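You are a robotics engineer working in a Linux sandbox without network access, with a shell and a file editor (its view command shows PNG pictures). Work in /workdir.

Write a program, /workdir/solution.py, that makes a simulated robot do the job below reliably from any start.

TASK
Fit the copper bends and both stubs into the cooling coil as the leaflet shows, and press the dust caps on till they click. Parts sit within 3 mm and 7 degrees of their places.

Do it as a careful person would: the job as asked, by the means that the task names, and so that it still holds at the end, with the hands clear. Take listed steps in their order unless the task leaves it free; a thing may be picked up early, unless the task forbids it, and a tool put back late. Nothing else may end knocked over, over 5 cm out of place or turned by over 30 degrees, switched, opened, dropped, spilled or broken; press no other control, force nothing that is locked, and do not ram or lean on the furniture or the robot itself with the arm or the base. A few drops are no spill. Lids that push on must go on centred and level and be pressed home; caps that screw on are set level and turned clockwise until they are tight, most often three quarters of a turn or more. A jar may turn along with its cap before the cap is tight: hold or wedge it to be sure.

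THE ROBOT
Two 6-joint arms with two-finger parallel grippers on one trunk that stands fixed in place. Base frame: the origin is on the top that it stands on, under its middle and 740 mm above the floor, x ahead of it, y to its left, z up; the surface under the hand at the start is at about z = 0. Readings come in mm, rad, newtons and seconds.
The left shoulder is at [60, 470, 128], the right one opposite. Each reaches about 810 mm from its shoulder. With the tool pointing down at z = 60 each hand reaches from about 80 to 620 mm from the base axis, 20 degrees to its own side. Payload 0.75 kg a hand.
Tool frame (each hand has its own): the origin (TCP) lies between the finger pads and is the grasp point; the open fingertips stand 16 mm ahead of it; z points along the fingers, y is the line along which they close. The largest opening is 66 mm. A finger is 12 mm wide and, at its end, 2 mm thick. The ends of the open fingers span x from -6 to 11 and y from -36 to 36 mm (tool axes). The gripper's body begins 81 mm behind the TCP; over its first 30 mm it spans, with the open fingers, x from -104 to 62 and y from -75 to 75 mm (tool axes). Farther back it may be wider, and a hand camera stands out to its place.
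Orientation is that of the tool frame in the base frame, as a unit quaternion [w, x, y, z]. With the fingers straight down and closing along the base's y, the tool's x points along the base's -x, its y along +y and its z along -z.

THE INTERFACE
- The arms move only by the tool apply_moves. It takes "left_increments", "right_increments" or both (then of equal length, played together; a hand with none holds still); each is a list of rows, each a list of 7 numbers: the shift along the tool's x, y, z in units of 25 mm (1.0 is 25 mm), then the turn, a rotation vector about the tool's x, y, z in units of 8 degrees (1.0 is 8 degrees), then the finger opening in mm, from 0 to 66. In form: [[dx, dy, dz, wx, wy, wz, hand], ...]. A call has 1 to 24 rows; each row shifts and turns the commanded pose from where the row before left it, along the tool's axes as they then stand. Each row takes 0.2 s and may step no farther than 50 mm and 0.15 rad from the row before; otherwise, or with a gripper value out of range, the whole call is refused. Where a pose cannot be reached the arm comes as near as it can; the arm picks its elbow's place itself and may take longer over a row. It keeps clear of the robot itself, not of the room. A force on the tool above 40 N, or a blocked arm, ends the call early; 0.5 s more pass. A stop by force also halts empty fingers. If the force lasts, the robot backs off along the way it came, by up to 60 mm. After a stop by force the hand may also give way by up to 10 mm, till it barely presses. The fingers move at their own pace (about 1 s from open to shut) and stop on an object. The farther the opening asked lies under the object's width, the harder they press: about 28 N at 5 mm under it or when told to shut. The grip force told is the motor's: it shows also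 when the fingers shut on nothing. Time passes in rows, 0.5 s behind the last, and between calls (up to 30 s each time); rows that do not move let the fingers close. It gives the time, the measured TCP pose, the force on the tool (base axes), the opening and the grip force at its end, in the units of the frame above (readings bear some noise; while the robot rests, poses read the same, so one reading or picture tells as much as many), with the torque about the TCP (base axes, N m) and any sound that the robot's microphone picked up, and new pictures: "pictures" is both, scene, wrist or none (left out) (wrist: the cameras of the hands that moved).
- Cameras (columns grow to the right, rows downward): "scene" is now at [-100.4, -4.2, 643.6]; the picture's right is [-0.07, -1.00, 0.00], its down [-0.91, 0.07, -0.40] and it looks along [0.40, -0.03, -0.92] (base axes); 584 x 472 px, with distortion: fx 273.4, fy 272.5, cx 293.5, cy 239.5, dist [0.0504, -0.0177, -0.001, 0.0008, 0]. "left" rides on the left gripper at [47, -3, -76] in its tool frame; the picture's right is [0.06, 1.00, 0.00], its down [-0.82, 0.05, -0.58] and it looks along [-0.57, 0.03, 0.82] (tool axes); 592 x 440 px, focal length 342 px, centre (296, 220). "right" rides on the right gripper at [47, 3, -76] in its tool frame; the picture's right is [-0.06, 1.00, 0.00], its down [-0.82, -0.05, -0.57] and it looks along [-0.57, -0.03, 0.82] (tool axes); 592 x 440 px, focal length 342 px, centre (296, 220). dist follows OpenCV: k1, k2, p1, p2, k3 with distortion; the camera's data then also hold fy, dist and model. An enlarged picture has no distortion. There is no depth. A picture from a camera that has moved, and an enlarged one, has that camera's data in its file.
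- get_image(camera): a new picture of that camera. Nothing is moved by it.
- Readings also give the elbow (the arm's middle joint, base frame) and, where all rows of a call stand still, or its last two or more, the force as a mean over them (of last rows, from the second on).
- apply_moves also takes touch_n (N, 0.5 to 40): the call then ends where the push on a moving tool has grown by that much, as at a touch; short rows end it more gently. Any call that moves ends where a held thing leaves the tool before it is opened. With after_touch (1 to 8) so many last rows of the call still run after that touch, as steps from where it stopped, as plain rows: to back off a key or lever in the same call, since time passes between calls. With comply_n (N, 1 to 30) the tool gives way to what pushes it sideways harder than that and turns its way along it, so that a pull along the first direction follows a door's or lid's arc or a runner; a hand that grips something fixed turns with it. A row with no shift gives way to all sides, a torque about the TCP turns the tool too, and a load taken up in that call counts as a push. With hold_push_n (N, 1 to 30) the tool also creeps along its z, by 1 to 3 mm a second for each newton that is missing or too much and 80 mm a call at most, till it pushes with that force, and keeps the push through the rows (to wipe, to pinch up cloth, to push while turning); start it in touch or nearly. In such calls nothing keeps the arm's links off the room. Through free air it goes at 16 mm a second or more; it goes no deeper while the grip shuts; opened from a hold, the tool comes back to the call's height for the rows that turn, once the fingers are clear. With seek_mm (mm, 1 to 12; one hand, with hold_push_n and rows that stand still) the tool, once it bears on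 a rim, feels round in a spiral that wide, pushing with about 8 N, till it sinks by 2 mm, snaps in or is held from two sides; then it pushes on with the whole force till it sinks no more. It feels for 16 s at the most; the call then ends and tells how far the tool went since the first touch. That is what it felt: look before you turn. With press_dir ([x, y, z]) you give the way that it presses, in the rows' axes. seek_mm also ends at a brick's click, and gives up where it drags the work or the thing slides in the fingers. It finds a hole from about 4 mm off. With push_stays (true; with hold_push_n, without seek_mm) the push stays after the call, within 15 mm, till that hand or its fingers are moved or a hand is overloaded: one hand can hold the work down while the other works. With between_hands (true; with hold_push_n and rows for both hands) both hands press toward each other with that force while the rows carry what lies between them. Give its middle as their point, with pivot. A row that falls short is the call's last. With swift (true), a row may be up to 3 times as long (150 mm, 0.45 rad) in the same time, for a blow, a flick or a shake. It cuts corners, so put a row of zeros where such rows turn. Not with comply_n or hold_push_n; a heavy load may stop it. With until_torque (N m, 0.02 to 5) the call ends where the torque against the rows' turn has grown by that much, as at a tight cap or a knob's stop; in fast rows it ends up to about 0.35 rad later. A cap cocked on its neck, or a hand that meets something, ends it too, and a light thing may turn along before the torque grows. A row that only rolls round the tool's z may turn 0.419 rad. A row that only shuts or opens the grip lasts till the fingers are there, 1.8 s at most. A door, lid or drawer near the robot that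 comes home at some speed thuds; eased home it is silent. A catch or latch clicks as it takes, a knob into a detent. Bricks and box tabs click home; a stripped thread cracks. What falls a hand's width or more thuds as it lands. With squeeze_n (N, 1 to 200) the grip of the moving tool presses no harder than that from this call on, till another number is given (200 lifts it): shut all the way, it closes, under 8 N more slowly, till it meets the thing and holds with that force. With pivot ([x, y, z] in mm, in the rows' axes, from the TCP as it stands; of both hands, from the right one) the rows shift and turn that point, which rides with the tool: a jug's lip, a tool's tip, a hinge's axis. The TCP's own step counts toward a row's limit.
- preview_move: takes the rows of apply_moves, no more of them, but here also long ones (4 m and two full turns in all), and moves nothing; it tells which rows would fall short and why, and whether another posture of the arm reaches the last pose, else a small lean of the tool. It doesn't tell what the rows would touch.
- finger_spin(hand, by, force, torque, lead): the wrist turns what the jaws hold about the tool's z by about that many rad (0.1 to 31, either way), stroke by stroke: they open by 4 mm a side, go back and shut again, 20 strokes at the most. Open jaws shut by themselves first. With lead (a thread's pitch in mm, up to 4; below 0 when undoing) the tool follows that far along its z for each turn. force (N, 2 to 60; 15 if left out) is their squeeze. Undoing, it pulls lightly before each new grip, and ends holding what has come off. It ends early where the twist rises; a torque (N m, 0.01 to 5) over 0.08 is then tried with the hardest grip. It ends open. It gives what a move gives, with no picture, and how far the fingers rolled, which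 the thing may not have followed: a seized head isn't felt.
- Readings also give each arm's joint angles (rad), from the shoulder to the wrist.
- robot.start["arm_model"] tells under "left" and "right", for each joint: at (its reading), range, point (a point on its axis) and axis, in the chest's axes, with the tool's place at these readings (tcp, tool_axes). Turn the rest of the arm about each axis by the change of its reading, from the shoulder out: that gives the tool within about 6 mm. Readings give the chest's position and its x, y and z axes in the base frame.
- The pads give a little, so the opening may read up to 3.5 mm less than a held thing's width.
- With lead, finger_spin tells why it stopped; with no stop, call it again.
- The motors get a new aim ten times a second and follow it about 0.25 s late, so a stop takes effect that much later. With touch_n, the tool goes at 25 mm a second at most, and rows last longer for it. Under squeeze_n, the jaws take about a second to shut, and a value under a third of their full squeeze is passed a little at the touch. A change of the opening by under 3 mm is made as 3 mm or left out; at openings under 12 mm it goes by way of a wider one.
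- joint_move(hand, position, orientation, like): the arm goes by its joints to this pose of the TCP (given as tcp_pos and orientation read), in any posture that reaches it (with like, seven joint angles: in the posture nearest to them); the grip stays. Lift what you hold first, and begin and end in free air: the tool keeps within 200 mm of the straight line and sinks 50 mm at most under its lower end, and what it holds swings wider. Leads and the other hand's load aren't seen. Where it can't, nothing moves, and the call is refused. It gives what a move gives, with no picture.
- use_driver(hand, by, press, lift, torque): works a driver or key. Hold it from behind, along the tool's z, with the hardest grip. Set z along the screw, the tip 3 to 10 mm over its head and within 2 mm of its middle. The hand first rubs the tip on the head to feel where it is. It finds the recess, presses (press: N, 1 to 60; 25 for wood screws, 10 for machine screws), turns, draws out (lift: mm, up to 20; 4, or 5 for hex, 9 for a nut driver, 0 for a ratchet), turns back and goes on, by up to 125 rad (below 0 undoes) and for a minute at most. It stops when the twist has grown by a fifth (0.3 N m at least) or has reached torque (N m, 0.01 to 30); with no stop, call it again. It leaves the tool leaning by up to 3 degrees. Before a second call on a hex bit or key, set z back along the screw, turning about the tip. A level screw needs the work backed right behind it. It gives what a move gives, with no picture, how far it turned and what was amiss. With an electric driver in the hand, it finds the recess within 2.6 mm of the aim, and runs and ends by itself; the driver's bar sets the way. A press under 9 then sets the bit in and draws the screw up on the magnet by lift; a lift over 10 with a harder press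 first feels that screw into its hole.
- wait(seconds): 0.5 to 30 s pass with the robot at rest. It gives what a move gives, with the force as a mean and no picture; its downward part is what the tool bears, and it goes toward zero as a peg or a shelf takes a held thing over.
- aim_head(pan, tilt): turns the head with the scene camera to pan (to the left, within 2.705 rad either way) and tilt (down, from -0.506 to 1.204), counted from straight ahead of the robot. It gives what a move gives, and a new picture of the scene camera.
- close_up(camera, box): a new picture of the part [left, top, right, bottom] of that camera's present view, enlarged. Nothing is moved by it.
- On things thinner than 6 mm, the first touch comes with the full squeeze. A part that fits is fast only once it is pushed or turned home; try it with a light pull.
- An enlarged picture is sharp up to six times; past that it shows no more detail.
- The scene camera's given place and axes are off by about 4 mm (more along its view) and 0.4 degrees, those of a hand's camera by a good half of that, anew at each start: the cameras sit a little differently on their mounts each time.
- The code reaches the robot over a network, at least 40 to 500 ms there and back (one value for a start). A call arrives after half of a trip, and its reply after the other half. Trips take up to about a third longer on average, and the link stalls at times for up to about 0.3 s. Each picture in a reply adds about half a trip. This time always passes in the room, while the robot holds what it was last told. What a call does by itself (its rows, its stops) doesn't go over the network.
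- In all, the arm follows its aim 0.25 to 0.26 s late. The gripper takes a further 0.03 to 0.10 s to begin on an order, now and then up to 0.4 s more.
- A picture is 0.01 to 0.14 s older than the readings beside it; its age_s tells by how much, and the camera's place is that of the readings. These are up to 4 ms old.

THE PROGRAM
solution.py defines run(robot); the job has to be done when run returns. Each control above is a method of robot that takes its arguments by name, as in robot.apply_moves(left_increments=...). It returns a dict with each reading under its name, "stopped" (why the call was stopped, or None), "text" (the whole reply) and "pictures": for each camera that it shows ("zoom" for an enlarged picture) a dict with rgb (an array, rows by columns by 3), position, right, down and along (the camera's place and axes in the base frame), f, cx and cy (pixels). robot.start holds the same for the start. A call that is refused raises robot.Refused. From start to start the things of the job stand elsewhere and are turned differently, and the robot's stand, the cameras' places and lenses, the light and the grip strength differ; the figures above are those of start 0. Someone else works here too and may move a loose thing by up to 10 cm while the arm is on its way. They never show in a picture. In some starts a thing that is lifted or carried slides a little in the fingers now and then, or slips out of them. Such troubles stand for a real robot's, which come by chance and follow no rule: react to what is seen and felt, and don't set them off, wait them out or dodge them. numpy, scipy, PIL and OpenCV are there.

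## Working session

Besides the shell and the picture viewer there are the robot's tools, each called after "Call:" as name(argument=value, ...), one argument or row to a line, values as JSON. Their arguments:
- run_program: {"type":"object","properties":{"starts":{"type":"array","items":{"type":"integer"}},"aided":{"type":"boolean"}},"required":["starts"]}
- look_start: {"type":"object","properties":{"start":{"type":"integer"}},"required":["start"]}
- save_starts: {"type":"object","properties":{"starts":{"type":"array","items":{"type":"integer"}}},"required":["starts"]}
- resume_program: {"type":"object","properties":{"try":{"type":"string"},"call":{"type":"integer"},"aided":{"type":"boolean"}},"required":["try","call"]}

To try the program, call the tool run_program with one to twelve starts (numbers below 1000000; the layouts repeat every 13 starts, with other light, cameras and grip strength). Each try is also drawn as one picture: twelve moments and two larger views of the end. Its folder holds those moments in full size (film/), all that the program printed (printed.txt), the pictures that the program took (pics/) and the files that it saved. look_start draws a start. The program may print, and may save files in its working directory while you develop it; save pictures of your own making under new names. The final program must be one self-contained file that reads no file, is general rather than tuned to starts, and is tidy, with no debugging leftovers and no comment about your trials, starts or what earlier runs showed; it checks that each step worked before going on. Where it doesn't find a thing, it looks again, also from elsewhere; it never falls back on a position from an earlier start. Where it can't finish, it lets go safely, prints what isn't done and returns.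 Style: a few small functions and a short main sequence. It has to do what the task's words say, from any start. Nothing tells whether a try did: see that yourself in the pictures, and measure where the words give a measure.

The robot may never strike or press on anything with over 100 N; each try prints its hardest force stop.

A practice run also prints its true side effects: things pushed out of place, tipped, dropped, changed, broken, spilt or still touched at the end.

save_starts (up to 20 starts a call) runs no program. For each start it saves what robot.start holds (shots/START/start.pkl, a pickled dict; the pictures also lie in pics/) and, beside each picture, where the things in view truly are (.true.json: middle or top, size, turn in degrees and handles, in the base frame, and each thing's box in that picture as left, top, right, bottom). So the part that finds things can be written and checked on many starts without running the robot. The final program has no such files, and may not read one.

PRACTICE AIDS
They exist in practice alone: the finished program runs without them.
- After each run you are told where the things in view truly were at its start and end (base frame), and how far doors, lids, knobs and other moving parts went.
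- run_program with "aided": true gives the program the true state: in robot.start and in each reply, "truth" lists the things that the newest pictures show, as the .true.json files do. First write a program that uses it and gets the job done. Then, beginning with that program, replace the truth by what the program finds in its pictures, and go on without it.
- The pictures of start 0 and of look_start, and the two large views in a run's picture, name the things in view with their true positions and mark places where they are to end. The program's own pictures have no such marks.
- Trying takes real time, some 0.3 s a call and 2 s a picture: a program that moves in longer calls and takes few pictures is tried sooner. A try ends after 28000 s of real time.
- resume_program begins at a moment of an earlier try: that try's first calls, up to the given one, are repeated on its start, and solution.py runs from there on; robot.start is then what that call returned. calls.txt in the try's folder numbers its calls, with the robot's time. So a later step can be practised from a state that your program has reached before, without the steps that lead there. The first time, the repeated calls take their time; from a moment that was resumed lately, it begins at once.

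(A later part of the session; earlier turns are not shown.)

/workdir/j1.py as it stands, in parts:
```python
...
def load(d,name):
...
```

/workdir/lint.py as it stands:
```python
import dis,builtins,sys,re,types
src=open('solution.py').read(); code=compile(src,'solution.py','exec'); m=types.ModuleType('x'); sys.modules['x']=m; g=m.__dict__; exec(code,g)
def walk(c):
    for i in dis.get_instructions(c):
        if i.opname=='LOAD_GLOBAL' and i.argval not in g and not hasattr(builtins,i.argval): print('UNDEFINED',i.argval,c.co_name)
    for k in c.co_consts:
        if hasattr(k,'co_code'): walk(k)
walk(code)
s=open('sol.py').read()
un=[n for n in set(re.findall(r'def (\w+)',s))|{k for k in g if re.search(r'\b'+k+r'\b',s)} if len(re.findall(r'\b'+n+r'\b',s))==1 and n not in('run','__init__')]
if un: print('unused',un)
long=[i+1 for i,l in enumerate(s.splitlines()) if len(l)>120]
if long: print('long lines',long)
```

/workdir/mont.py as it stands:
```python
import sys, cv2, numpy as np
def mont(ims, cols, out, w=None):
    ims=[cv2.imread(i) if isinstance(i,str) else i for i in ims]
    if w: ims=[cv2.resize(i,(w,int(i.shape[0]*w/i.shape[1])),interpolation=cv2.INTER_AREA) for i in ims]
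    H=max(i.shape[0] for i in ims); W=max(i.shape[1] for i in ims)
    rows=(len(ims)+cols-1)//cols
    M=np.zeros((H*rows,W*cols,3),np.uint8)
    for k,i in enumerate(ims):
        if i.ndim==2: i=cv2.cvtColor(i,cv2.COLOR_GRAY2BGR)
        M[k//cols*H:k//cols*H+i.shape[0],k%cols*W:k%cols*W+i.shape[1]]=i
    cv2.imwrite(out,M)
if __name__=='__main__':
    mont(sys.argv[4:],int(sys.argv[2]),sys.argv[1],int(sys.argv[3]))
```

```bash
cd /workdir && cat src/d_bench.py src/e_hand.py
```

```text
# ---------------------------------------------------------------- what stands where

def plan_view(robot):
    """The bench seen straight down from the head, pieced together from close-ups."""
    lens = View(robot.aim_head(pan=0, tilt=1.2)["pictures"]["scene"])
    eye, scale = lens.pose[:3, 3], 1.25
    blank = {"rgb": np.zeros((1100, 1460, 3)), "f": scale * eye[2], "cx": 730, "cy": scale * (700 - eye[0])}
    plan = View(blank, pointing_down(eye, -np.pi / 2))
    ground = plan.point_at(np.indices(plan.size).T, 0)
    for x, y in product((-30, 260, 550), (-390, 390, 0)):
        box = lens.box_round(grid((x - 145, x + 145), (y - 195, y + 195), [0]), 4, 6)
        tile = View(robot.close_up(camera="scene", box=box)["pictures"]["zoom"])
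        pixels = tile.project(ground)
        inside = ((pixels > 2) & (pixels < tile.size - 3)).all(2)
        plan.rgb[inside] = sample(tile.rgb, pixels)[inside]
    return plan.balanced()


def find_coil(view):
    """The coil's pose, starting from the red and the blue disc that lie side by side on it."""
    reds, blues = ([view.point_at(np.array(cv2.minEnclosingCircle(border)[0]), PLATE_TOP) * (1, 1, 0)
                    for border in patches(view, colour, 150, 2000, 3)] for colour in (is_red, is_blue))
    gap = BLUE_ROW[0] - RED_ROW[0]
    guesses = [frame(red, (0, 0, bearing(blue - red) - bearing(gap) + turn)) @ frame(-RED_ROW[0])
               for red, blue in product(reds, blues) if abs(norm(blue - red) - norm(gap)) < 12
               for turn in np.linspace(-0.24, 0.24, 13)]
    pose, support = seek(view, COIL, guesses, 15, (10, 10, 8, 0.007, 0.007, 0.1))
    return pose if support > 0.55 else None


def find_leaflet(view):
    """The leaflet's pose, from a long side of a white patch that may be its lower edge."""
    guesses = []
    for border in patches(view, is_white, 8000, 400000, 9):
        corners = view.point_at(cv2.approxPolyDP(cv2.convexHull(border), 6, True)[:, 0], 5) * (1, 1, 0)
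        for a, b in zip(corners, np.roll(corners, -1, 0)):
            if 120 < norm(b - a) < 450:
                guesses += [frame(end, (0, 0, bearing(b - a) - np.pi / 2)) @ frame((0, y, 0))
                            for end, y in ((a, 210), (b, -210))]
    pose, support = seek(view, LEAFLET, guesses, 15, ON_A_TOP)
    return pose if support > 0.5 else None


def find_blocks(view):
    for border in patches(view, is_brown, 11000, 26000, 31):
        (x, y), (across, along), degrees = cv2.minAreaRect(view.point_at(border, 12)[:, :2].astype(np.float32))
        yaw = np.radians(degrees + 90 * (across > along))
        pose, support = seek(view, BLOCK, [frame((x, y, 0), (0, 0, yaw + d)) for d in (-0.1, 0, 0.1)], 15, ON_A_TOP)
        if support + overlap(view, BLOCK, pose, border) > 1.4:
            yield pose


def find_bends(view, block):
    for slot in BLOCK_SLOTS:
        kind, pose, support = best((kind, *fit(view, sunk(kind.look), block @ slot, (1, 1, 0.5, 0.01, 0.01, 0.02),
                                               reaches=(4, 3, 3))) for kind in (NARROW, WIDE))
        if support > 0.55:
            yield Part(kind, pose)


def recognise(view, border, kinds):
    """The kind and the pose, standing or else lying, that explain a patch best, and a score up to 2."""
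    def match(kind, rests, turns):
        guesses = []
        for rest, yaw in product(rests, turns):
            middle = moved(spin(yaw) @ rest, (0, 0, kind.height / 2))
            guesses.append(frame(view.point_at(border.mean(0), middle[2]) - middle) @ spin(yaw) @ rest)
        pose, support = seek(view, kind.look, guesses, 25 * view.scale(guesses[0][:3, 3]), ON_A_TOP)
        return kind, pose, support + overlap(view, kind.look, pose, border)

    standing = best(match(kind, [np.eye(4)], np.arange(0, 1 if kind.is_round else np.pi, 0.35)) for kind in kinds)
    if standing[-1] > 1.45:
        return standing
    return best([standing] + [match(kind, kind.rests, np.arange(0, 6.28, 0.35)) for kind in kinds])


@dataclass(eq=False)
class Part:
    kind: Kind
    pose: np.ndarray
    fitted: bool = False

    @property
    def look(self):
        in_a_hole = self.pose[2, 2] > 0.9 and self.pose[2, 3] > BLOCK_FLOOR / 2 and not self.kind.is_cap
        return sunk(self.kind.look) if in_a_hole else self.kind.look


class Bench:
    """Everything that is not in a hand."""

    # The robot's own post and turrets are balls, and its base plates are boxes (pose, half sizes).
    ROBOT_BALLS = np.vstack([np.linspace((0, 0, 0, 56), (-230, 0, 420, 40), 14), grid([60], (-470, 470), (40, 120), [85])])
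    ROBOT_BOXES = [(frame((60, y, 0), (0, 0, yaw)), (102, 42, 25)) for y in (-470, 470) for yaw in np.arange(4) * np.pi / 4]

    def __init__(self):
        self.coil = self.leaflet = None
        self.blocks, self.parts = [], []

    def missing(self):
        return list((Counter(kind for kind, _ in STEPS) - Counter(part.kind for part in self.parts)).elements())

    def boxes(self):
        boxes = [(self.coil @ frame((0, 0, 50)), (172, 48, 50)), (self.coil, (190, 58, 4))]
        boxes += [(block @ frame((0, 0, 9.5)), (42, 90, 9.5)) for block in self.blocks]
        if self.leaflet is not None:
            boxes.append((self.leaflet @ frame((74, 0, 135), (0, 0.517, 0)) @ frame((4, 0, 0)), (6, 212, 154)))
            boxes.append((self.leaflet @ frame((170, 0, 132)), (24, 212, 132)))
        return boxes

    def clearance(self, balls, ignore=()):
        """The smallest gap between these balls and anything. The bench's top is known well, so its gap counts sixfold."""
        sockets = np.c_[np.vstack([RED_ROW, BLUE_ROW]) + (0, 0, SOCKET_TOP - 8), np.full(16, 11)]
        others = np.vstack([self.ROBOT_BALLS, moved(self.coil, sockets)]
                           + [moved(part.pose, part.kind.balls) for part in self.parts if part not in ignore])
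        gaps = [(cdist(balls[:, :3], others[:, :3]) - others[:, 3]).min(1)]
        gaps += [norm(np.maximum(abs((balls[:, :3] - pose[:3, 3]) @ pose[:3, :3]) - half, 0), axis=1)
                 for pose, half in self.boxes() + self.ROBOT_BOXES]
        return min((np.min(gaps, 0) - balls[:, 3]).min(), 6 * (balls[:, 2] - balls[:, 3]).min())

    def survey(self, view):
        """Find everything afresh in a plan view; what is fitted or fixed stays as known."""
        if self.coil is None:
            self.place_coil(view)
        view.pose = self.head_error @ view.pose
        if self.leaflet is None:
            self.leaflet = find_leaflet(view)
        self.blocks = list(find_blocks(view))
        self.parts = [part for part in self.parts if part.fitted]
        self.parts += [part for block in self.blocks for part in find_bends(view, block)]
        self.spot(view)

    def place_coil(self, view):
        """The coil stands level on the bench, which tells the error of the head camera's height."""
        seen = find_coil(view)
        if seen is None:
            raise Trouble("the coil is not in sight")
        self.head_error = frame((0, 0, -seen[2, 3]))
        self.coil = frame(moved(seen, (0, 0, PLATE_TOP)) * (1, 1, 0), (0, 0, bearing(seen[:, 0])))

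    def spot(self, view):
        """Look for the missing parts among the patches that nothing known accounts for."""
        for pose, half in self.boxes():
            view.hide([grid(*[(-1, 1)] * 3) * half], pose)
        for shape, pose in [(COIL[0][0], self.coil)] + [(part.kind.look[0][0], part.pose) for part in self.parts]:
            view.hide(shape, pose, 3)
        missing = list(dict.fromkeys(self.missing()))
        findings = [recognise(view, border, [kind for kind in missing if kind.colour is colour])
                    for colour in dict.fromkeys(kind.colour for kind in missing)
                    for border in patches(view, colour, 150, 3500, 3)]
        for kind, pose, score in sorted(findings, key=lambda finding: -finding[-1]):
            if score > 1.3 and kind in self.missing():
                self.parts.append(Part(kind, pose))


# ---------------------------------------------------------------- what one hand can do

HOVER = 40      # how far above a grip or a seat the straight way down begins
GAPE = 20       # how much wider than a part the fingers open


class Hand(Arm):
    """An arm that knows the bench."""

    def __init__(self, robot, name, bench):
        super().__init__(robot, name)
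        self.bench = bench
        self.home = self.solve(pointing_down((290, 500 * self.side, 300), np.pi))

    # -- getting about

    def climb(self, joints, height):
        """Two stops on the way up to a height: straight up as far as that goes, then by the shoulder."""
        tool = self.tool_at(joints)
        for rise in np.arange(15, height - tool[2, 3] + 15, 15):
            higher = self.solve(raised(tool, rise), 0.05)
            if higher is None:
                break
            joints = higher
        top = joints.copy()
        while self.tool_at(top)[2, 3] < height and top[1] > joints[1] - 0.6:
            top[1] -= 0.03
        return joints, top

    def leeway(self, stops):
        """By how much a way keeps its distance, which may be less at its ends, and its smallest gap."""
        way = np.vstack([np.linspace(a, b, int(abs(b - a).max() / 0.06) + 2) for a, b in zip(stops, stops[1:])])
        balls = np.array([self.balls(joints, self.opening) for joints in way])
        if self.part:
            load = [moved(self.tool_at(joints) @ self.in_hand, self.part.kind.balls) for joints in way]
            balls = np.hstack([balls, load])
        gaps = np.array([self.bench.clearance(b) for b in balls])
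        allowed = [gaps[end] - 3 + 0.2 * norm((balls - balls[end])[..., :2], axis=2).mean(1) for end in (0, -1)]
        return (gaps - np.clip(np.min(allowed, 0), None, 25)).min(), gaps.min()

    def travel(self, goal):
        """Go up, across and down to these joints, by the lowest way that is clear."""
        ways = []
        for height in (0, 130, 180, 210, 240, 280, 330, 400):
            stops = [self.joints, *self.climb(self.joints, height), *self.climb(goal, height)[::-1], goal]
            ways.append((stops, self.leeway(stops)[0]))
            if ways[-1][1] > 0:
                break
        stops, leeway = best(ways)
        if leeway < -12:
            raise Trouble(f"there is no clear way for the {self.name} arm")
        for leg, (start, stop) in enumerate(zip(stops, stops[1:])):
            if np.allclose(start, stop):
                continue
            if leg in (0, 4):
                self.glide(self.tool_at(stop), 14)
            else:
                self.swing(stop)

    def park(self):
        if abs(self.joints - self.home).max() > 0.1:
            self.travel(self.home)

    # -- looking

    def vantage(self, point, distance, yaw, lean):
        """The joints for looking at a point from well clear of everything, or None."""
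        camera = pointing_down(point, yaw, lean) @ frame(turn=twist(self.mount)[3:]) @ frame((0, 0, -distance))
        joints = self.solve(camera @ inv(self.mount))
        return joints if joints is not None and self.bench.clearance(self.balls(joints, 66)) > 45 else None

    def overlook(self, point):
        """The joints for a clear look down at a point of the bench, or None."""
        for pitch, turn in product((0.5, 0.25, 0), (0, 0.8, -0.8, 1.6, -1.6, 2.4, -2.4)):
            joints = self.vantage(point, 300, bearing(self.shoulder - point) + turn, (0, pitch, 0))
            if joints is not None:
                ray = np.linspace(point, self.camera_at(joints, self.errors)[:3, 3], 30)[2:]
                if self.bench.clearance(np.c_[ray, np.full(len(ray), 12)], self.bench.parts) > 0:
                    return joints
        return None

    def calibrate(self):
        """Look at the coil from many sides, and learn the arm's errors from where it appears."""
        if not self.find_mount():
            print(f"The {self.name} camera's place on the hand is taken as given.")
        tries = np.random.default_rng(0).uniform((-150, 170, -np.pi, -0.3, -0.3), (150, 260, np.pi, 0.3, 0.3), (400, 5))
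        stops = (self.vantage(moved(self.bench.coil, (x, 0, SOCKET_TOP)), distance, yaw, (roll, pitch, 0))
                 for x, distance, yaw, roll, pitch in tries)
        stops = sorted(islice((joints for joints in stops if joints is not None), 10), key=lambda joints: joints[5])
        pictures, sightings = [], []
        for joints in stops:
            self.travel(joints)
            pictures.append((self.joints, self.hide_hand(self.view())))
        for span, turns in ((60, np.linspace(-0.12, 0.12, 7)), (25, (-0.03, 0, 0.03)), (6, [0])):
            sightings = []
            for joints, view in pictures:
                view.pose = self.camera_at(joints, self.errors)
                pivot = frame(view.point_at(view.centre, SOCKET_TOP))
                guesses = [pivot @ spin(turn) @ inv(pivot) @ self.bench.coil for turn in turns]
                seen, support = seek(view, COIL, guesses, span, (20, 20, 20, 0.08, 0.08, 0.08))
                if support > 0.6:
                    sightings.append((joints, self.bench.coil @ inv(seen) @ view.pose))
            agreeing = self.learn_errors(sightings) if sightings else 0
        if agreeing < 6:
            raise Trouble(f"the {self.name} hand does not make out the coil")

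    def sight_coil(self, near):
        """The small shift from where the coil is known to be to where this hand sees it."""
        view = self.hide_hand(self.view())
        for part in self.bench.parts:
            view.hide(part.look[0][0], part.pose, 5)
        seen, support = fit(view, COIL, self.bench.coil, (2, 2, 2, 0.005, 0.005, 0.005), frame(near), (14, 8, 5, 3, 3))
        if support < 0.5:
            raise Trouble("the sockets are not where they should be")
        return seen @ inv(self.bench.coil)

    def view_of(self, kind, pose, margin):
        """A close-up of a part with so many mm round it."""
        view = self.view(moved(pose, kind.balls[:, :3]), 12 + margin)
        view.hide(fingers(FINGER_HULL, self.opening), self.tool)
        return view

    def sight(self, part, within):
        """Bring a resting part's pose up to date."""
        view = self.view_of(part.kind, part.pose, within)
        guesses = [frame(part.pose[:3, 3], (0, 0, turn)) @ frame(-part.pose[:3, 3]) @ part.pose
                   for turn in ((0, -0.3, 0.3) if within > 10 else [0])]
        pose, support = seek(view, part.look, guesses, within * view.scale(part.pose[:3, 3]), (5, 5, 1.5, 0.003, 0.003, 0.1))
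        if support < 0.5:
            raise Trouble(f"the {part.kind.name} is not where it was")
        part.pose = pose

    def inspect(self):
        """See how the part sits in the fingers."""
        if self.opening < 5:
            self.part = None
            raise Trouble("the part is not in the fingers")
        pose = self.tool @ self.in_hand
        view = self.view_of(self.part.kind, pose, 6)
        pose, support = fit(view, self.part.kind.look, pose, (1, 0.3, 1, 0.005, 0.03, 0.01), self.tool, (20, 12, 8, 5, 3))
        if support < 0.5:
            raise Trouble(f"the {self.part.kind.name} has shifted in the fingers")
        self.in_hand = inv(self.tool) @ pose

    # -- choosing a grip

    def effort(self, tool, opening, ignore, spare):
        """How awkward it is to come straight down to a pose; infinite where it can't be done."""
        gap = np.inf
        for height in (HOVER, HOVER / 2, 0):
            joints = self.solve(raised(tool, height), spare)
            if joints is None:
                return np.inf
            gap = min(gap, self.bench.clearance(self.balls(joints, opening), ignore))
            if gap < 1:
                return np.inf
        return 20 / gap + 0.05 * joints[5] ** 2 + 2 * max(0, 1.1 - joints[2])

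    def easiest(self, kind, pose, hold, opening, ignore=(), spare=0.12):
        """Of the turns that leave a part as it is, the one that is easiest with this hold, and its effort."""
        return min(((turn, self.effort(pose @ turn @ hold, opening, ignore, spare)) for turn in kind.spins),
                   key=lambda choice: choice[1])

    def plan(self, part, seat):
        """The best way to take a part to a seat, as (effort, grip), or (inf, None)."""
        lowest, chosen = np.inf, None
        for grip in sorted(part.kind.grips, key=lambda grip: grip.cost):
            if grip.cost + 1.5 > lowest:
                break
            opening = min(66, grip.width + GAPE)
            turn, effort = self.easiest(part.kind, part.pose, grip.tool, opening, [part])
            if grip.cost + effort < lowest:
                effort += grip.cost + self.easiest(part.kind, seat, grip.tool, opening, [part])[1]
                if effort < lowest:
                    lowest, chosen = effort, Grip(turn @ grip.tool, grip.width, grip.cost)
        return lowest, chosen

    # -- handling

    def pick(self, part, grip):
        hold = grip.tool
        self.travel(self.solve(raised(part.pose @ hold, HOVER)))
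        self.set_opening(grip.width + GAPE)
        for within, height, tolerance in ((25, 20, 3), (4, 0, 3), (2, 0, 0.7)):
            before = part.pose
            self.sight(part, within)
            if part.kind.is_round:
                hold = spin(-twist(inv(before) @ part.pose)[5]) @ hold
            self.settle(raised(part.pose @ hold, height), tolerance)
        self.in_hand = frame((inv(self.tool) @ part.pose @ hold)[:3, 3] * (1, 0, 1)) @ inv(hold)
        self.set_opening(0)
        if not -4.5 < self.opening - grip.width < 2:
            raise Trouble(f"the fingers did not close on the {part.kind.name}")
        self.part = part
        self.bench.parts.remove(part)
        gripped = self.tool
        self.glide(raised(gripped, 14), 1.5)
        self.glide(raised(gripped, HOVER), 6)
        self.inspect()

    def carry(self, pose):
        """Bring the part over a pose; returns the turn of it that was chosen."""
        turn, effort = self.easiest(self.part.kind, pose, inv(self.in_hand), self.opening + GAPE / 2, spare=0.04)
        if effort == np.inf:
            raise Trouble(f"the {self.part.kind.name} can't be put there as it is held")
        self.travel(self.solve(raised(pose @ turn, HOVER) @ inv(self.in_hand), 0))
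        return turn

    def hold_at(self, pose, within):
        self.settle(pose @ inv(self.in_hand), within, self.in_hand[:3, 3])

    def height_over(self, pose):
        return (self.tool @ self.in_hand - pose)[2, 3]

    def sight_seat(self, seat):
        """Where this hand sees the seat: in the sockets, or for a cap on its stub."""
        if not self.part.kind.is_cap:
            return self.sight_coil(seat[:3, 3]) @ seat
        stub = min(self.bench.parts, key=lambda part: norm((part.pose - seat)[:3, 3]))
        foot = self.sight_coil(stub.pose[:3, 3]) @ stub.pose
        view = self.hide_hand(self.view_of(stub.kind, foot, 4))
        seen, support = fit(view, stub.look, foot, (0.7, 0.7, 0.7, 0.015, 0.015, 0.3), reaches=(20, 12, 8, 5, 3))
        if support < 0.5:
            raise Trouble(f"the {stub.kind.name} is not in its socket")
        return frame((seen @ inv(stub.pose) @ seat - seat)[:3, 3]) @ seat

    def press(self, target):
        """Push harder and harder, stirring a little, till a cap clicks or another part is home."""
        is_cap = self.part.kind.is_cap
        for force in (8, 13, 18, 22, 26, 30) if is_cap else (3, 6, 9):
            if is_cap and self.clicked:
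                break
            stir = (self.height_over(target) > 1.5) * 1.0
            self.push([(x * stir, y * stir, -force) for x, y in ((1, 0), (0, 1), (-1, 0), (0, -1), (0, 0), (0, 0))])
            if not is_cap and self.height_over(target) < 1.2:
                break
        is_home = self.clicked if is_cap else self.height_over(target) < 2
        self.relax()
        return is_home

    def insert(self, seat):
        depth = CAP_DEPTH if self.part.kind.is_cap else SOCKET_TOP - SOCKET_FLOOR
        seat = seat @ self.carry(seat)
        for _ in range(3):
            for height, tolerance in ((8, 3), (3, 0.4)):
                self.inspect()
                target = self.sight_seat(seat)
                self.hold_at(raised(target, depth + height), tolerance)
            self.clicked = False
            self.dip(self.height_over(target) - depth + 4)
            self.glide(target @ inv(self.in_hand), 1.2, free=False)
            if self.press(target):
                return self.let_go(seat, True)
            self.glide(raised(self.tool, depth + 10 - self.height_over(target)), 2)
        raise Trouble(f"the {self.part.kind.name} does not go home")

    def set_down(self, spot):
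        spot = spot @ self.carry(spot)
        self.inspect()
        self.hold_at(raised(spot, 4), 1.5)
        self.dip(self.height_over(spot) + 3)
        self.relax()
        self.let_go(frame((self.tool @ self.in_hand - spot)[:3, 3] * (1, 1, 0)) @ spot, False)

    def let_go(self, pose, fitted):
        self.set_opening(self.opening + GAPE)
        self.bench.parts.append(Part(self.part.kind, pose, fitted))
        self.part = None
        self.glide(raised(self.tool, HOVER - 8), 5)
```

```bash
cd /workdir && cat src/f_job.py dev.py x_full.py build.sh; cat runs/013_start2/log.txt | tail -70
```

```text
# ---------------------------------------------------------------- the job

class Job:
    def __init__(self, robot):
        self.robot, self.bench = robot, Bench()
        self.hands = [Hand(robot, name, self.bench) for name in ("left", "right")]
        self.to_do = list(STEPS)

    def use(self, hand):
        """Only one hand is over the bench at a time."""
        for other in self.hands:
            if other is not hand:
                other.park()
        return hand

    def prepare(self):
        for hand in self.hands:
            hand.swing(hand.climb(hand.joints, 300)[1])
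            hand.swing(hand.home)
        self.bench.survey(plan_view(self.robot))
        for hand in self.hands:
            self.use(hand).calibrate()
        self.look_around()

    def look_around(self):
        """Search with the hands for what the head doesn't see, first behind the coil."""
        coil = self.bench.coil
        behind = moved(coil, grid((0, 140, -140), [100 * np.sign(coil[0, 1])], [0]))
        for point in [*behind, *grid((120, 330, 520), (-330, -110, 110, 330), [0])]:
            if not self.bench.missing():
                return
            for hand in sorted(self.hands, key=lambda hand: norm(hand.shoulder - point)):
                joints = hand.overlook(point)
                if joints is not None:
                    self.use(hand).travel(joints)
                    hand.set_opening(66)
                    self.bench.spot(hand.hide_hand(hand.view().balanced()))
                    break

    def candidates(self, kind, seat):
        """The loose parts of a kind; first the one that lies among them as this seat among the open ones."""
        parts = sorted((part for part in self.bench.parts if part.kind is kind and not part.fitted),
                       key=lambda part: (inv(self.bench.coil) @ part.pose)[0, 3])
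        rank = sum(other is kind and pose[0, 3] < seat[0, 3] for other, pose in self.to_do)
        return sorted(parts, key=lambda part: abs(parts.index(part) - rank))

    def free_spots(self, hands):
        """Clear places on the bench, the best for these hands first."""
        def fault(point):
            gap = self.bench.clearance(np.array([(*point[:2], z, 0) for z in (20, 60, 100)]))
            return max(abs(norm((point - hand.shoulder)[:2]) - 350) for hand in hands) + 4000 / max(gap - 15, 1)

        spots = []
        for point in sorted(grid(range(60, 460, 20), range(-300, 301, 20), [0]), key=fault):
            if len(spots) < 6 and all(norm(point - spot) > 50 for spot in spots):
                spots.append(point)
        return [frame(spot) for spot in spots]

    def ways(self, part, seat):
        """Ways to go on with a part, as (effort, hand, grip, spot): straight to its seat, or to a spot on the bench."""
        direct = [(effort, hand, grip, None) for hand in self.hands for effort, grip in [hand.plan(part, seat)]]
        yield from direct
        if min(way[0] for way in direct) > 4.5:
            for giver, taker in product(self.hands, repeat=2):
                for spot in self.free_spots([giver, taker]):
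                    effort, grip = giver.plan(part, spot)
                    if grip:
                        yield 0.6 * (effort + taker.plan(Part(part.kind, spot), seat)[0]) + 1, giver, grip, spot

    def advance(self, kind, seat):
        """Fit a part, or else stand it where a hand can take it on more easily. Tells whether it is fitted."""
        for part in self.candidates(kind, seat):
            effort, hand, grip, spot = min(self.ways(part, self.bench.coil @ seat), key=lambda way: way[0])
            if effort < np.inf:
                self.use(hand).pick(part, grip)
                if spot is None:
                    hand.insert(self.bench.coil @ seat)
                else:
                    hand.set_down(spot)
                return spot is None
        raise Trouble(f"no {kind.name} is found within reach")

    def fit_next(self):
        for _ in range(3):
            if self.advance(*self.to_do[0]):
                del self.to_do[0]
                return
        raise Trouble("too many tries")


def run(robot):
    job = Job(robot)
    job.prepare()
    while job.to_do:
        job.fit_next()
    job.use(None)

# ======== development hooks (not part of the final program)
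import pickle as _pk, time as _tm, traceback as _tb
np.set_printoptions(precision=2, suppress=True, linewidth=200)
_LOG = open('log.txt', 'w'); _VIEWS = []; _CALLS = []; _DEPTH = [0]
def L(*a):
    print('  ' * _DEPTH[0] + '[%d]' % len(_CALLS), *a, file=_LOG, flush=True)
def tw(p):
    t = twist(p); return np.r_[t[:3], np.degrees(t[3:])]
class _Proxy:
    def __init__(s, r): s._r = r; s.start = r.start; s.Refused = r.Refused; s.last = r.start
    def __getattr__(s, n):
        def f(**k):
            r = getattr(s._r, n)(**k)
            _CALLS.append((n, k, {a: ({c: {x: y for x, y in p.items() if x != 'rgb'} for c, p in b.items()} if a == 'pictures' else b) for a, b in r.items()}))
            if 'left_tcp_pos' in r: s.last = r
            if r.get('truth'): s.truth = r['truth']
            if r.get('stopped'): L('STOPPED', r['stopped'])
            for line in r.get('text', '').splitlines():
                if any(w in line.lower() for w in ('click', 'thud', 'sound', 'heard', 'short')): L('TEXT', line[:200])
            return r
        return f
_fit = fit
def fit(view, look, pose, slack, pivot=None, reaches=(12, 8, 5, 3)):
    r = _fit(view, look, pose, slack, pivot, reaches)
    if hasattr(view, 'fits'):
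        key = sum(len(s) for s, _ in look)
        if key not in view.fits or view.fits[key][2] <= r[1] or look is COIL: view.fits[key] = (look, r[0], r[1], pose, view.pose, view.hidden.copy())
    return r
_view = Arm.view
def _v(s, *a, **k):
    v = _view(s, *a, **k); v.fits = {}; v.no = len(_CALLS); v.meta = dict(arm=s.name, tool=s.tool, joints=s.joints, opening=s.opening, in_hand=s.in_hand if s.part else None)
    _VIEWS.append(v)
    if len(_VIEWS) > 14: _flush(_VIEWS.pop(0))
    return v
Arm.view = _v
def _flush(v):
    im = np.ascontiguousarray(v.rgb.clip(0, 255).astype(np.uint8)[..., ::-1]); raw = cv2.imencode('.png', im)[1]; y = 18; out = []
    for look, pose, sup, guess, vp, hid in v.fits.values():
        v.pose = vp; v.hidden = hid; out.append((look, pose, sup, guess, vp, cv2.imencode('.png', hid)[1]))
        for p, col in ((guess, (255, 0, 255)), (pose, (0, 255, 0))):
            for pts, _, _ in outlines(v, look, p, 4 if p is pose else 9):
                for q in v.project(pts): cv2.circle(im, tuple(np.round(q).astype(int).tolist()), 1, col, -1)
        cv2.putText(im, '%.2f' % sup, (60, y), 0, 0.6, (0, 255, 255), 2); y += 20
    cv2.putText(im, str(v.no), (3, 18), 0, 0.6, (0, 255, 255), 2)
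    cv2.imwrite('v%04d.jpg' % v.no, im)
    _pk.dump(dict(png=raw, f=v.f, centre=v.centre, pose=v.pose, fits=[(next((n for n in ('COIL',) if l is COIL), None) or [(s, t.__name__) for s, t in l], *r) for l, *r in out], meta=v.meta), open('v%04d.pkl' % v.no, 'wb'))
def _wrap(cls, name, show=None, before=None):
    if not hasattr(cls, name): return
    o = getattr(cls, name)
    def f(s, *a, **k):
        b = before(s, *a, **k) if before else None
        _DEPTH[0] += 1
        try: r = o(s, *a, **k)
        except Exception as e:
            _DEPTH[0] -= 1; L(name, 'RAISED', repr(e)); raise
        _DEPTH[0] -= 1
        if show: L(name, *show(s, r, b, *a, **k))
        return r
    setattr(cls, name, f)
_sup = lambda: ' '.join('%.2f' % f[2] for f in _VIEWS[-1].fits.values())
_wrap(Arm, 'learn_errors', lambda s, r, b, sg: (s.name, r, 'of', len(sg), 'off', np.degrees(s.errors[:9]), 'base', s.errors[9:12], 'rms', np.sqrt(np.mean([tw(inv(s.camera_at(j, s.errors) @ frame((0, 0, 150))) @ c @ frame((0, 0, 150))) ** 2 for j, c in sg], 0))))
_wrap(Arm, 'settle', lambda s, r, b, tool, within, point=(0, 0, 0): (len(_CALLS) - b, 'calls, miss', moved(s.tool, point) - moved(tool, point), tw(inv(tool) @ s.tool)[3:]), lambda s, *a, **k: len(_CALLS))
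_wrap(Arm, 'set_opening', lambda s, r, b, o: (round(o, 1), '->', s.opening))
_wrap(Hand, 'travel', lambda s, r, b, g: (s.name, len(_CALLS) - b, 'calls, to', s.tool[:3, 3].round(), 'miss', s.tool[:3, 3] - s.tool_at(g)[:3, 3], 'q', g), lambda s, *a: len(_CALLS))
_wrap(Hand, 'sight', lambda s, r, b, part, *a, **k: (part.kind.name, _sup(), 'at', part.pose[:3, 3], 'moved', part.pose[:3, 3] - b[:3, 3], tw(inv(b) @ part.pose)[3:]), lambda s, part, *a, **k: part.pose)
_wrap(Hand, 'inspect', lambda s, r, b, *a, **k: (_sup(), 'change', tw(s.in_hand @ inv(b)), 'opening', s.opening), lambda s, *a, **k: s.in_hand)
_wrap(Hand, 'sight_coil', lambda s, r, b, near, *a: (_sup(), moved(r, near) - near, tw(r)[3:]))
_wrap(Hand, 'pick', None, lambda s, part, grip: L('PICK', s.name, part.kind.name, part.pose[:3, 3].round(), 'up %.1f cost %.1f' % (part.pose[2, 2], grip.cost), 'width', grip.width, 'cpu %.0f' % _tm.process_time()))
_wrap(Bench, 'spot', lambda s, r, b, v: ('coil', tw(s.coil), [(p.kind.name[:6], *p.pose[:3, 3].round().astype(int).tolist()) for p in s.parts if not p.fitted], 'missing', [k.name for k in s.missing()]))
_TG = [None]
def _st(s): return (tw(inv(_TG[0]) @ s.tool @ s.in_hand), 'F', s.robot.last[s.name + '_force'], s.opening) if _TG[0] is not None else ()
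def _tgt(s, r, b, seat): _TG[0] = r; return (_sup(), (r - seat)[:3, 3])
_wrap(Hand, 'sight_seat', _tgt)
_wrap(Hand, 'set_down', None, lambda s, spot: _TG.__setitem__(0, spot))
_wrap(Arm, 'dip', lambda s, r, b, d: _st(s))
_wrap(Arm, 'push', lambda s, r, b, f: (f[-1][2], *_st(s)))
_wrap(Hand, 'press', lambda s, r, b, *a: (r, *_st(s)), lambda s, *a: L('glided', *_st(s)))
def _truth(s, pose):
    T = getattr(s.robot, '__dict__', {}).get('truth')
    if T: t = min(T, key=lambda t: norm(np.array(t['centre']) - pose[:3, 3] - (0, 0, 15))); return [t[k] for k in ('name', 'centre', 'yaw', 'tilt', 'foot_top_z')]
_wrap(Hand, 'let_go', lambda s, r, b, pose, fitted: ('=====', s.bench.parts[-1].kind.name, fitted, _truth(s, pose)))
def dev(main):
    def run(robot):
        try: main(_Proxy(robot))
        except Exception: L(_tb.format_exc()); raise
        finally:
            while _VIEWS: _flush(_VIEWS.pop(0))
            _pk.dump((_CALLS, {k: v for k, v in robot.start.items() if k != 'pictures'}), open('calls.pkl', 'wb'))
    return run
run = dev(run)
#!/bin/sh
cd /workdir; cat src/*.py "$@" > solution.py; python3 -c "import ast;ast.parse(open('solution.py').read())"; cat src/*.py > sol.py
python3 lint.py
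[57] travel right 1 calls, to [159.  20. 202.] miss [-1.19 -2.62  4.97] q [ 1.47  0.4   1.15 -0.24  1.45  2.25]
[59] travel right 1 calls, to [235.   2. 241.] miss [-2.81  4.31 -8.38] q [1.17 0.34 1.06 0.09 1.5  2.87]
[60] learn_errors right 6 of 10 off [-0.35 -0.01  0.04 -0.72  2.08  4.04  0.11 -0.07 -0.09] base [ 3.67 -0.71 -0.19] rms [16.91 14.97  7.58  0.13  0.15  0.12]
[60] learn_errors right 10 of 10 off [-0.16  0.26  0.03 -0.81  2.02  4.35 -0.02 -0.11  0.01] base [ 4.47 -2.11 -0.04] rms [0.3  0.27 0.42 0.15 0.16 0.11]
[60] learn_errors right 10 of 10 off [-0.15  0.23  0.04 -0.82  2.02  4.36 -0.01 -0.1   0.01] base [ 4.51 -2.14 -0.06] rms [0.3  0.26 0.4  0.16 0.16 0.11]
[62] travel right 2 calls, to [ 295. -504.  307.] miss [ 4.63 -0.49  7.51] q [-0.13 -0.39  1.72  0.    1.81 -0.13]
[62] PICK left narrow bend [272. 364.   8.] up 1.0 cost 0.0 width 12.7 cpu 23
  [63] travel left 1 calls, to [273. 365. 100.] miss [0.59 2.65 3.44] q [ 0.3  -0.37  2.41  0.23  1.02 -1.4 ]
  [64] set_opening 32.7 -> 33.0
  [65] sight narrow bend 0.87 at [273.7  363.91   7.44] moved [ 1.54 -0.5  -0.45] [ 0.04 -0.    0.61]
  [68] settle 3 calls, miss [ 1.51 -0.04  4.09] [-0.88  0.01  0.05]
  [69] sight narrow bend 0.91 at [273.53 363.99   7.12] moved [-0.17  0.07 -0.32] [ 0.01 -0.01  0.02]
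  [71] settle 2 calls, miss [-0.99  1.72  1.41] [0.06 0.15 0.22]
  [72] sight narrow bend 0.92 at [273.53 362.19   5.53] moved [ 0.   -1.79 -1.59] [-0.02  0.02 -0.09]
  [75] settle 3 calls, miss [-0.14  0.39 -0.21] [ 0.35 -0.11 -0.14]
  [76] set_opening 0 -> 11.2
  [79] inspect 0.62 change [ 0.18  0.32  1.18 -0.   -3.37  0.72] opening 11.2
[81] travel left 2 calls, to [243. 137. 199.] miss [-2.36  1.24 -2.87] q [ 1.05 -0.03  1.7   0.07  1.3  -0.49]
[82] inspect 0.62 change [ 0.36 -0.1   0.3  -0.12 -0.58  0.59] opening 11.2
  [83] sight_coil 0.88 [ 0.03 -0.37  0.37] [-0.04 -0.15  0.07]
[83] sight_seat 0.88 [ 0.03 -0.37  0.37]
[84] settle 1 calls, miss [-2.73 -0.89 -3.81] [0.57 0.11 0.57]
[85] inspect 0.59 change [-0.01  0.02 -0.51 -0.16  0.05 -0.22] opening 11.2
  [86] sight_coil 0.86 [ 0.22 -0.17  0.2 ] [-0.08 -0.12  0.18]
[86] sight_seat 0.86 [ 0.22 -0.17  0.2 ]
[93] settle 7 calls, miss [-0.08 -0.28  0.19] [-0.39 -0.39 -0.02]
[94] dip [-0.19  0.33  7.8   0.11 -0.33  0.03] F [-2.3, 5.8, 3.9] 11.2
[95] glided [-3.36 -1.31  7.24 -0.41  1.16 -0.07] F [2.2, -1.6, 14.7] 11.2
  [96] push -3 [-3.78 -1.11  7.14 -0.44  1.19 -0.03] F [-0.8, 0.8, 11.2] 11.2
  [97] push -6 [-3.64 -0.94  6.84 -0.38  1.17  0.26] F [1.5, -2.8, 12.5] 10.9
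  [98] push -9 [-1.81 -0.76  6.74 -0.26  0.94  0.24] F [1.9, 0.1, 15.2] 10.9
[99] press False [-2.21 -1.02  6.93 -0.33  1.06  0.25] F [0.8, -1.6, 1.7] 10.9
[101] inspect 0.60 change [-0.07  0.07 -0.26 -0.03 -0.62 -0.21] opening 10.9
  [102] sight_coil 0.88 [ 0.45 -0.56 -0.35] [-0.12 -0.18  0.12]
[102] sight_seat 0.88 [ 0.45 -0.56 -0.35]
[103] settle 1 calls, miss [-0.59 -0.4  -2.84] [0.12 0.31 0.22]
[104] inspect 0.65 change [ 0.16 -0.04 -0.22  0.04 -0.18  0.08] opening 10.9
  [105] sight_coil 0.89 [ 0.49 -0.01 -0.13] [-0.04 -0.15  0.04]
[105] sight_seat 0.89 [ 0.49 -0.01 -0.13]
[110] settle 5 calls, miss [-0.32 -0.01 -0.89] [-0.01 -0.05 -0.01]
[111] dip [-0.42  0.05  8.11  0.25 -0.4   0.14] F [0.6, 1.1, 4.8] 10.9
[112] glided [-2.35 -0.26  7.71 -0.44  1.17 -0.14] F [1.8, -3.6, 10.9] 10.9
  [113] push -3 [-2.13 -0.25  7.52 -0.42  1.13 -0.13] F [0.1, -0.2, 8.5] 10.9
  [114] push -6 [-0.35  0.04  7.06 -0.15  0.9  -0.2 ] F [0.5, -1.3, 14.0] 10.9
  [115] push -9 [ 2.38  1.8   3.61  0.35  0.08 -0.19] F [0.0, 1.4, 10.5] 9.6
[116] press False [ 2.2   2.1   3.53  0.38  0.07 -0.22] F [1.2, -1.3, -0.9] 9.4
[118] inspect RAISED Trouble('the narrow bend has shifted in the fingers')
[118] Traceback (most recent call last):
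  File "solution.py", line 1254, in run
    try: main(_Proxy(robot))
         ~~~~^^^^^^^^^^^^^^^
  File "solution.py", line 1168, in run
    job.fit_next()
    ~~~~~~~~~~~~^^
  File "solution.py", line 1158, in fit_next
    if self.advance(*self.to_do[0]):
       ~~~~~~~~~~~~^^^^^^^^^^^^^^^^
  File "solution.py", line 1150, in advance
    hand.insert(self.bench.coil @ seat)
    ~~~~~~~~~~~^^^^^^^^^^^^^^^^^^^^^^^^
  File "solution.py", line 1048, in insert
    self.inspect()
    ~~~~~~~~~~~~^^
  File "solution.py", line 1223, in f
    try: r = o(s, *a, **k)
             ~^^^^^^^^^^^^
  File "solution.py", line 944, in inspect
    raise Trouble(f"the {self.part.kind.name} has shifted in the fingers")
<run_path>.Trouble: the narrow bend has shifted in the fingers
```

```bash
cd /workdir && ls runs/013_start2 | head -80 | tr '\n' ' '; python3 mont.py tmp/m.png 3 592 runs/013_start2/v00{69,72,79,85,86}.jpg runs/013_start2/v0118.jpg
```

```text
calls.pkl calls.txt film film.png log.txt pics printed.txt solution.py v0015.jpg v0015.pkl v0018.jpg v0018.pkl v0020.jpg v0020.pkl v0022.jpg v0022.pkl v0024.jpg v0024.pkl v0026.jpg v0026.pkl v0028.jpg v0028.pkl v0030.jpg v0030.pkl v0032.jpg v0032.pkl v0034.jpg v0034.pkl v0036.jpg v0036.pkl v0039.jpg v0039.pkl v0042.jpg v0042.pkl v0044.jpg v0044.pkl v0046.jpg v0046.pkl v0048.jpg v0048.pkl v0050.jpg v0050.pkl v0052.jpg v0052.pkl v0054.jpg v0054.pkl v0056.jpg v0056.pkl v0058.jpg v0058.pkl v0060.jpg v0060.pkl v0065.jpg v0065.pkl v0069.jpg v0069.pkl v0072.jpg v0072.pkl v0079.jpg v0079.pkl v0082.jpg v0082.pkl v0083.jpg v0083.pkl v0085.jpg v0085.pkl v0086.jpg v0086.pkl v0101.jpg v0101.pkl v0102.jpg v0102.pkl v0104.jpg v0104.pkl v0105.jpg v0105.pkl v0118.jpg v0118.pkl 
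```

View /workdir/tmp/m.png

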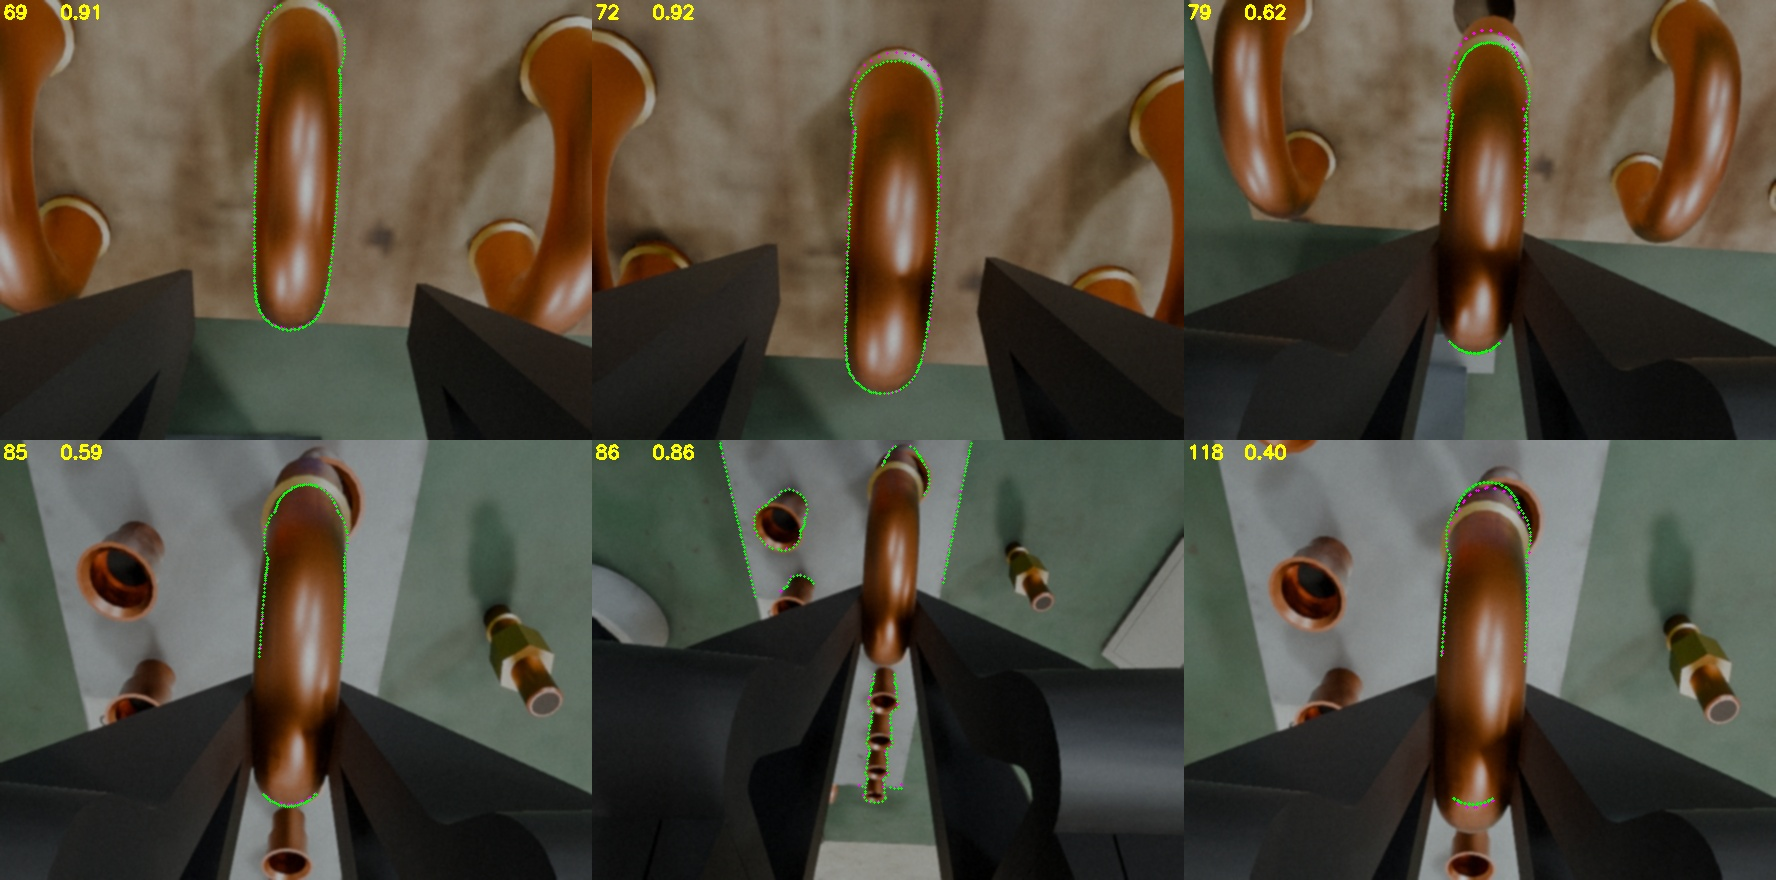

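```bash
cd /workdir
cat > u1.py <<'E'
import pickle, cv2, numpy as np
ims=[]
for n,(x,y) in ((72,(305,90)),(79,(305,75)),(82,(305,75)),(85,(305,75)),(101,(305,75)),(118,(305,90))):
    d=pickle.load(open(f'runs/013_start2/v{n:04d}.pkl','rb'))
    im=cv2.imdecode(d['png'],1)
    c=im[max(0,y-75):y+75,x-75:x+75]
    ims.append(cv2.resize(c,(525,525),interpolation=cv2.INTER_CUBIC))
cv2.imwrite('tmp/m.png',np.vstack([np.hstack(ims[:3]),np.hstack(ims[3:])]))
E
python3 u1.py; ls runs/004*/pics | head -40
```

```text
000_left.json
000_left.png
000_right.json
000_right.png
000_scene.json
000_scene.png
002_left.json
002_left.png
002_scene.json
002_scene.png
003_zoom.json
003_zoom.png
004_zoom.json
004_zoom.png
006_left.json
006_left.png
006_scene.json
006_scene.png
007_zoom.json
007_zoom.png
011_right.json
011_right.png
011_scene.json
011_scene.png
012_zoom.json
012_zoom.png
013_zoom.json
013_zoom.png
014_zoom.json
014_zoom.png
015_zoom.json
015_zoom.png
```

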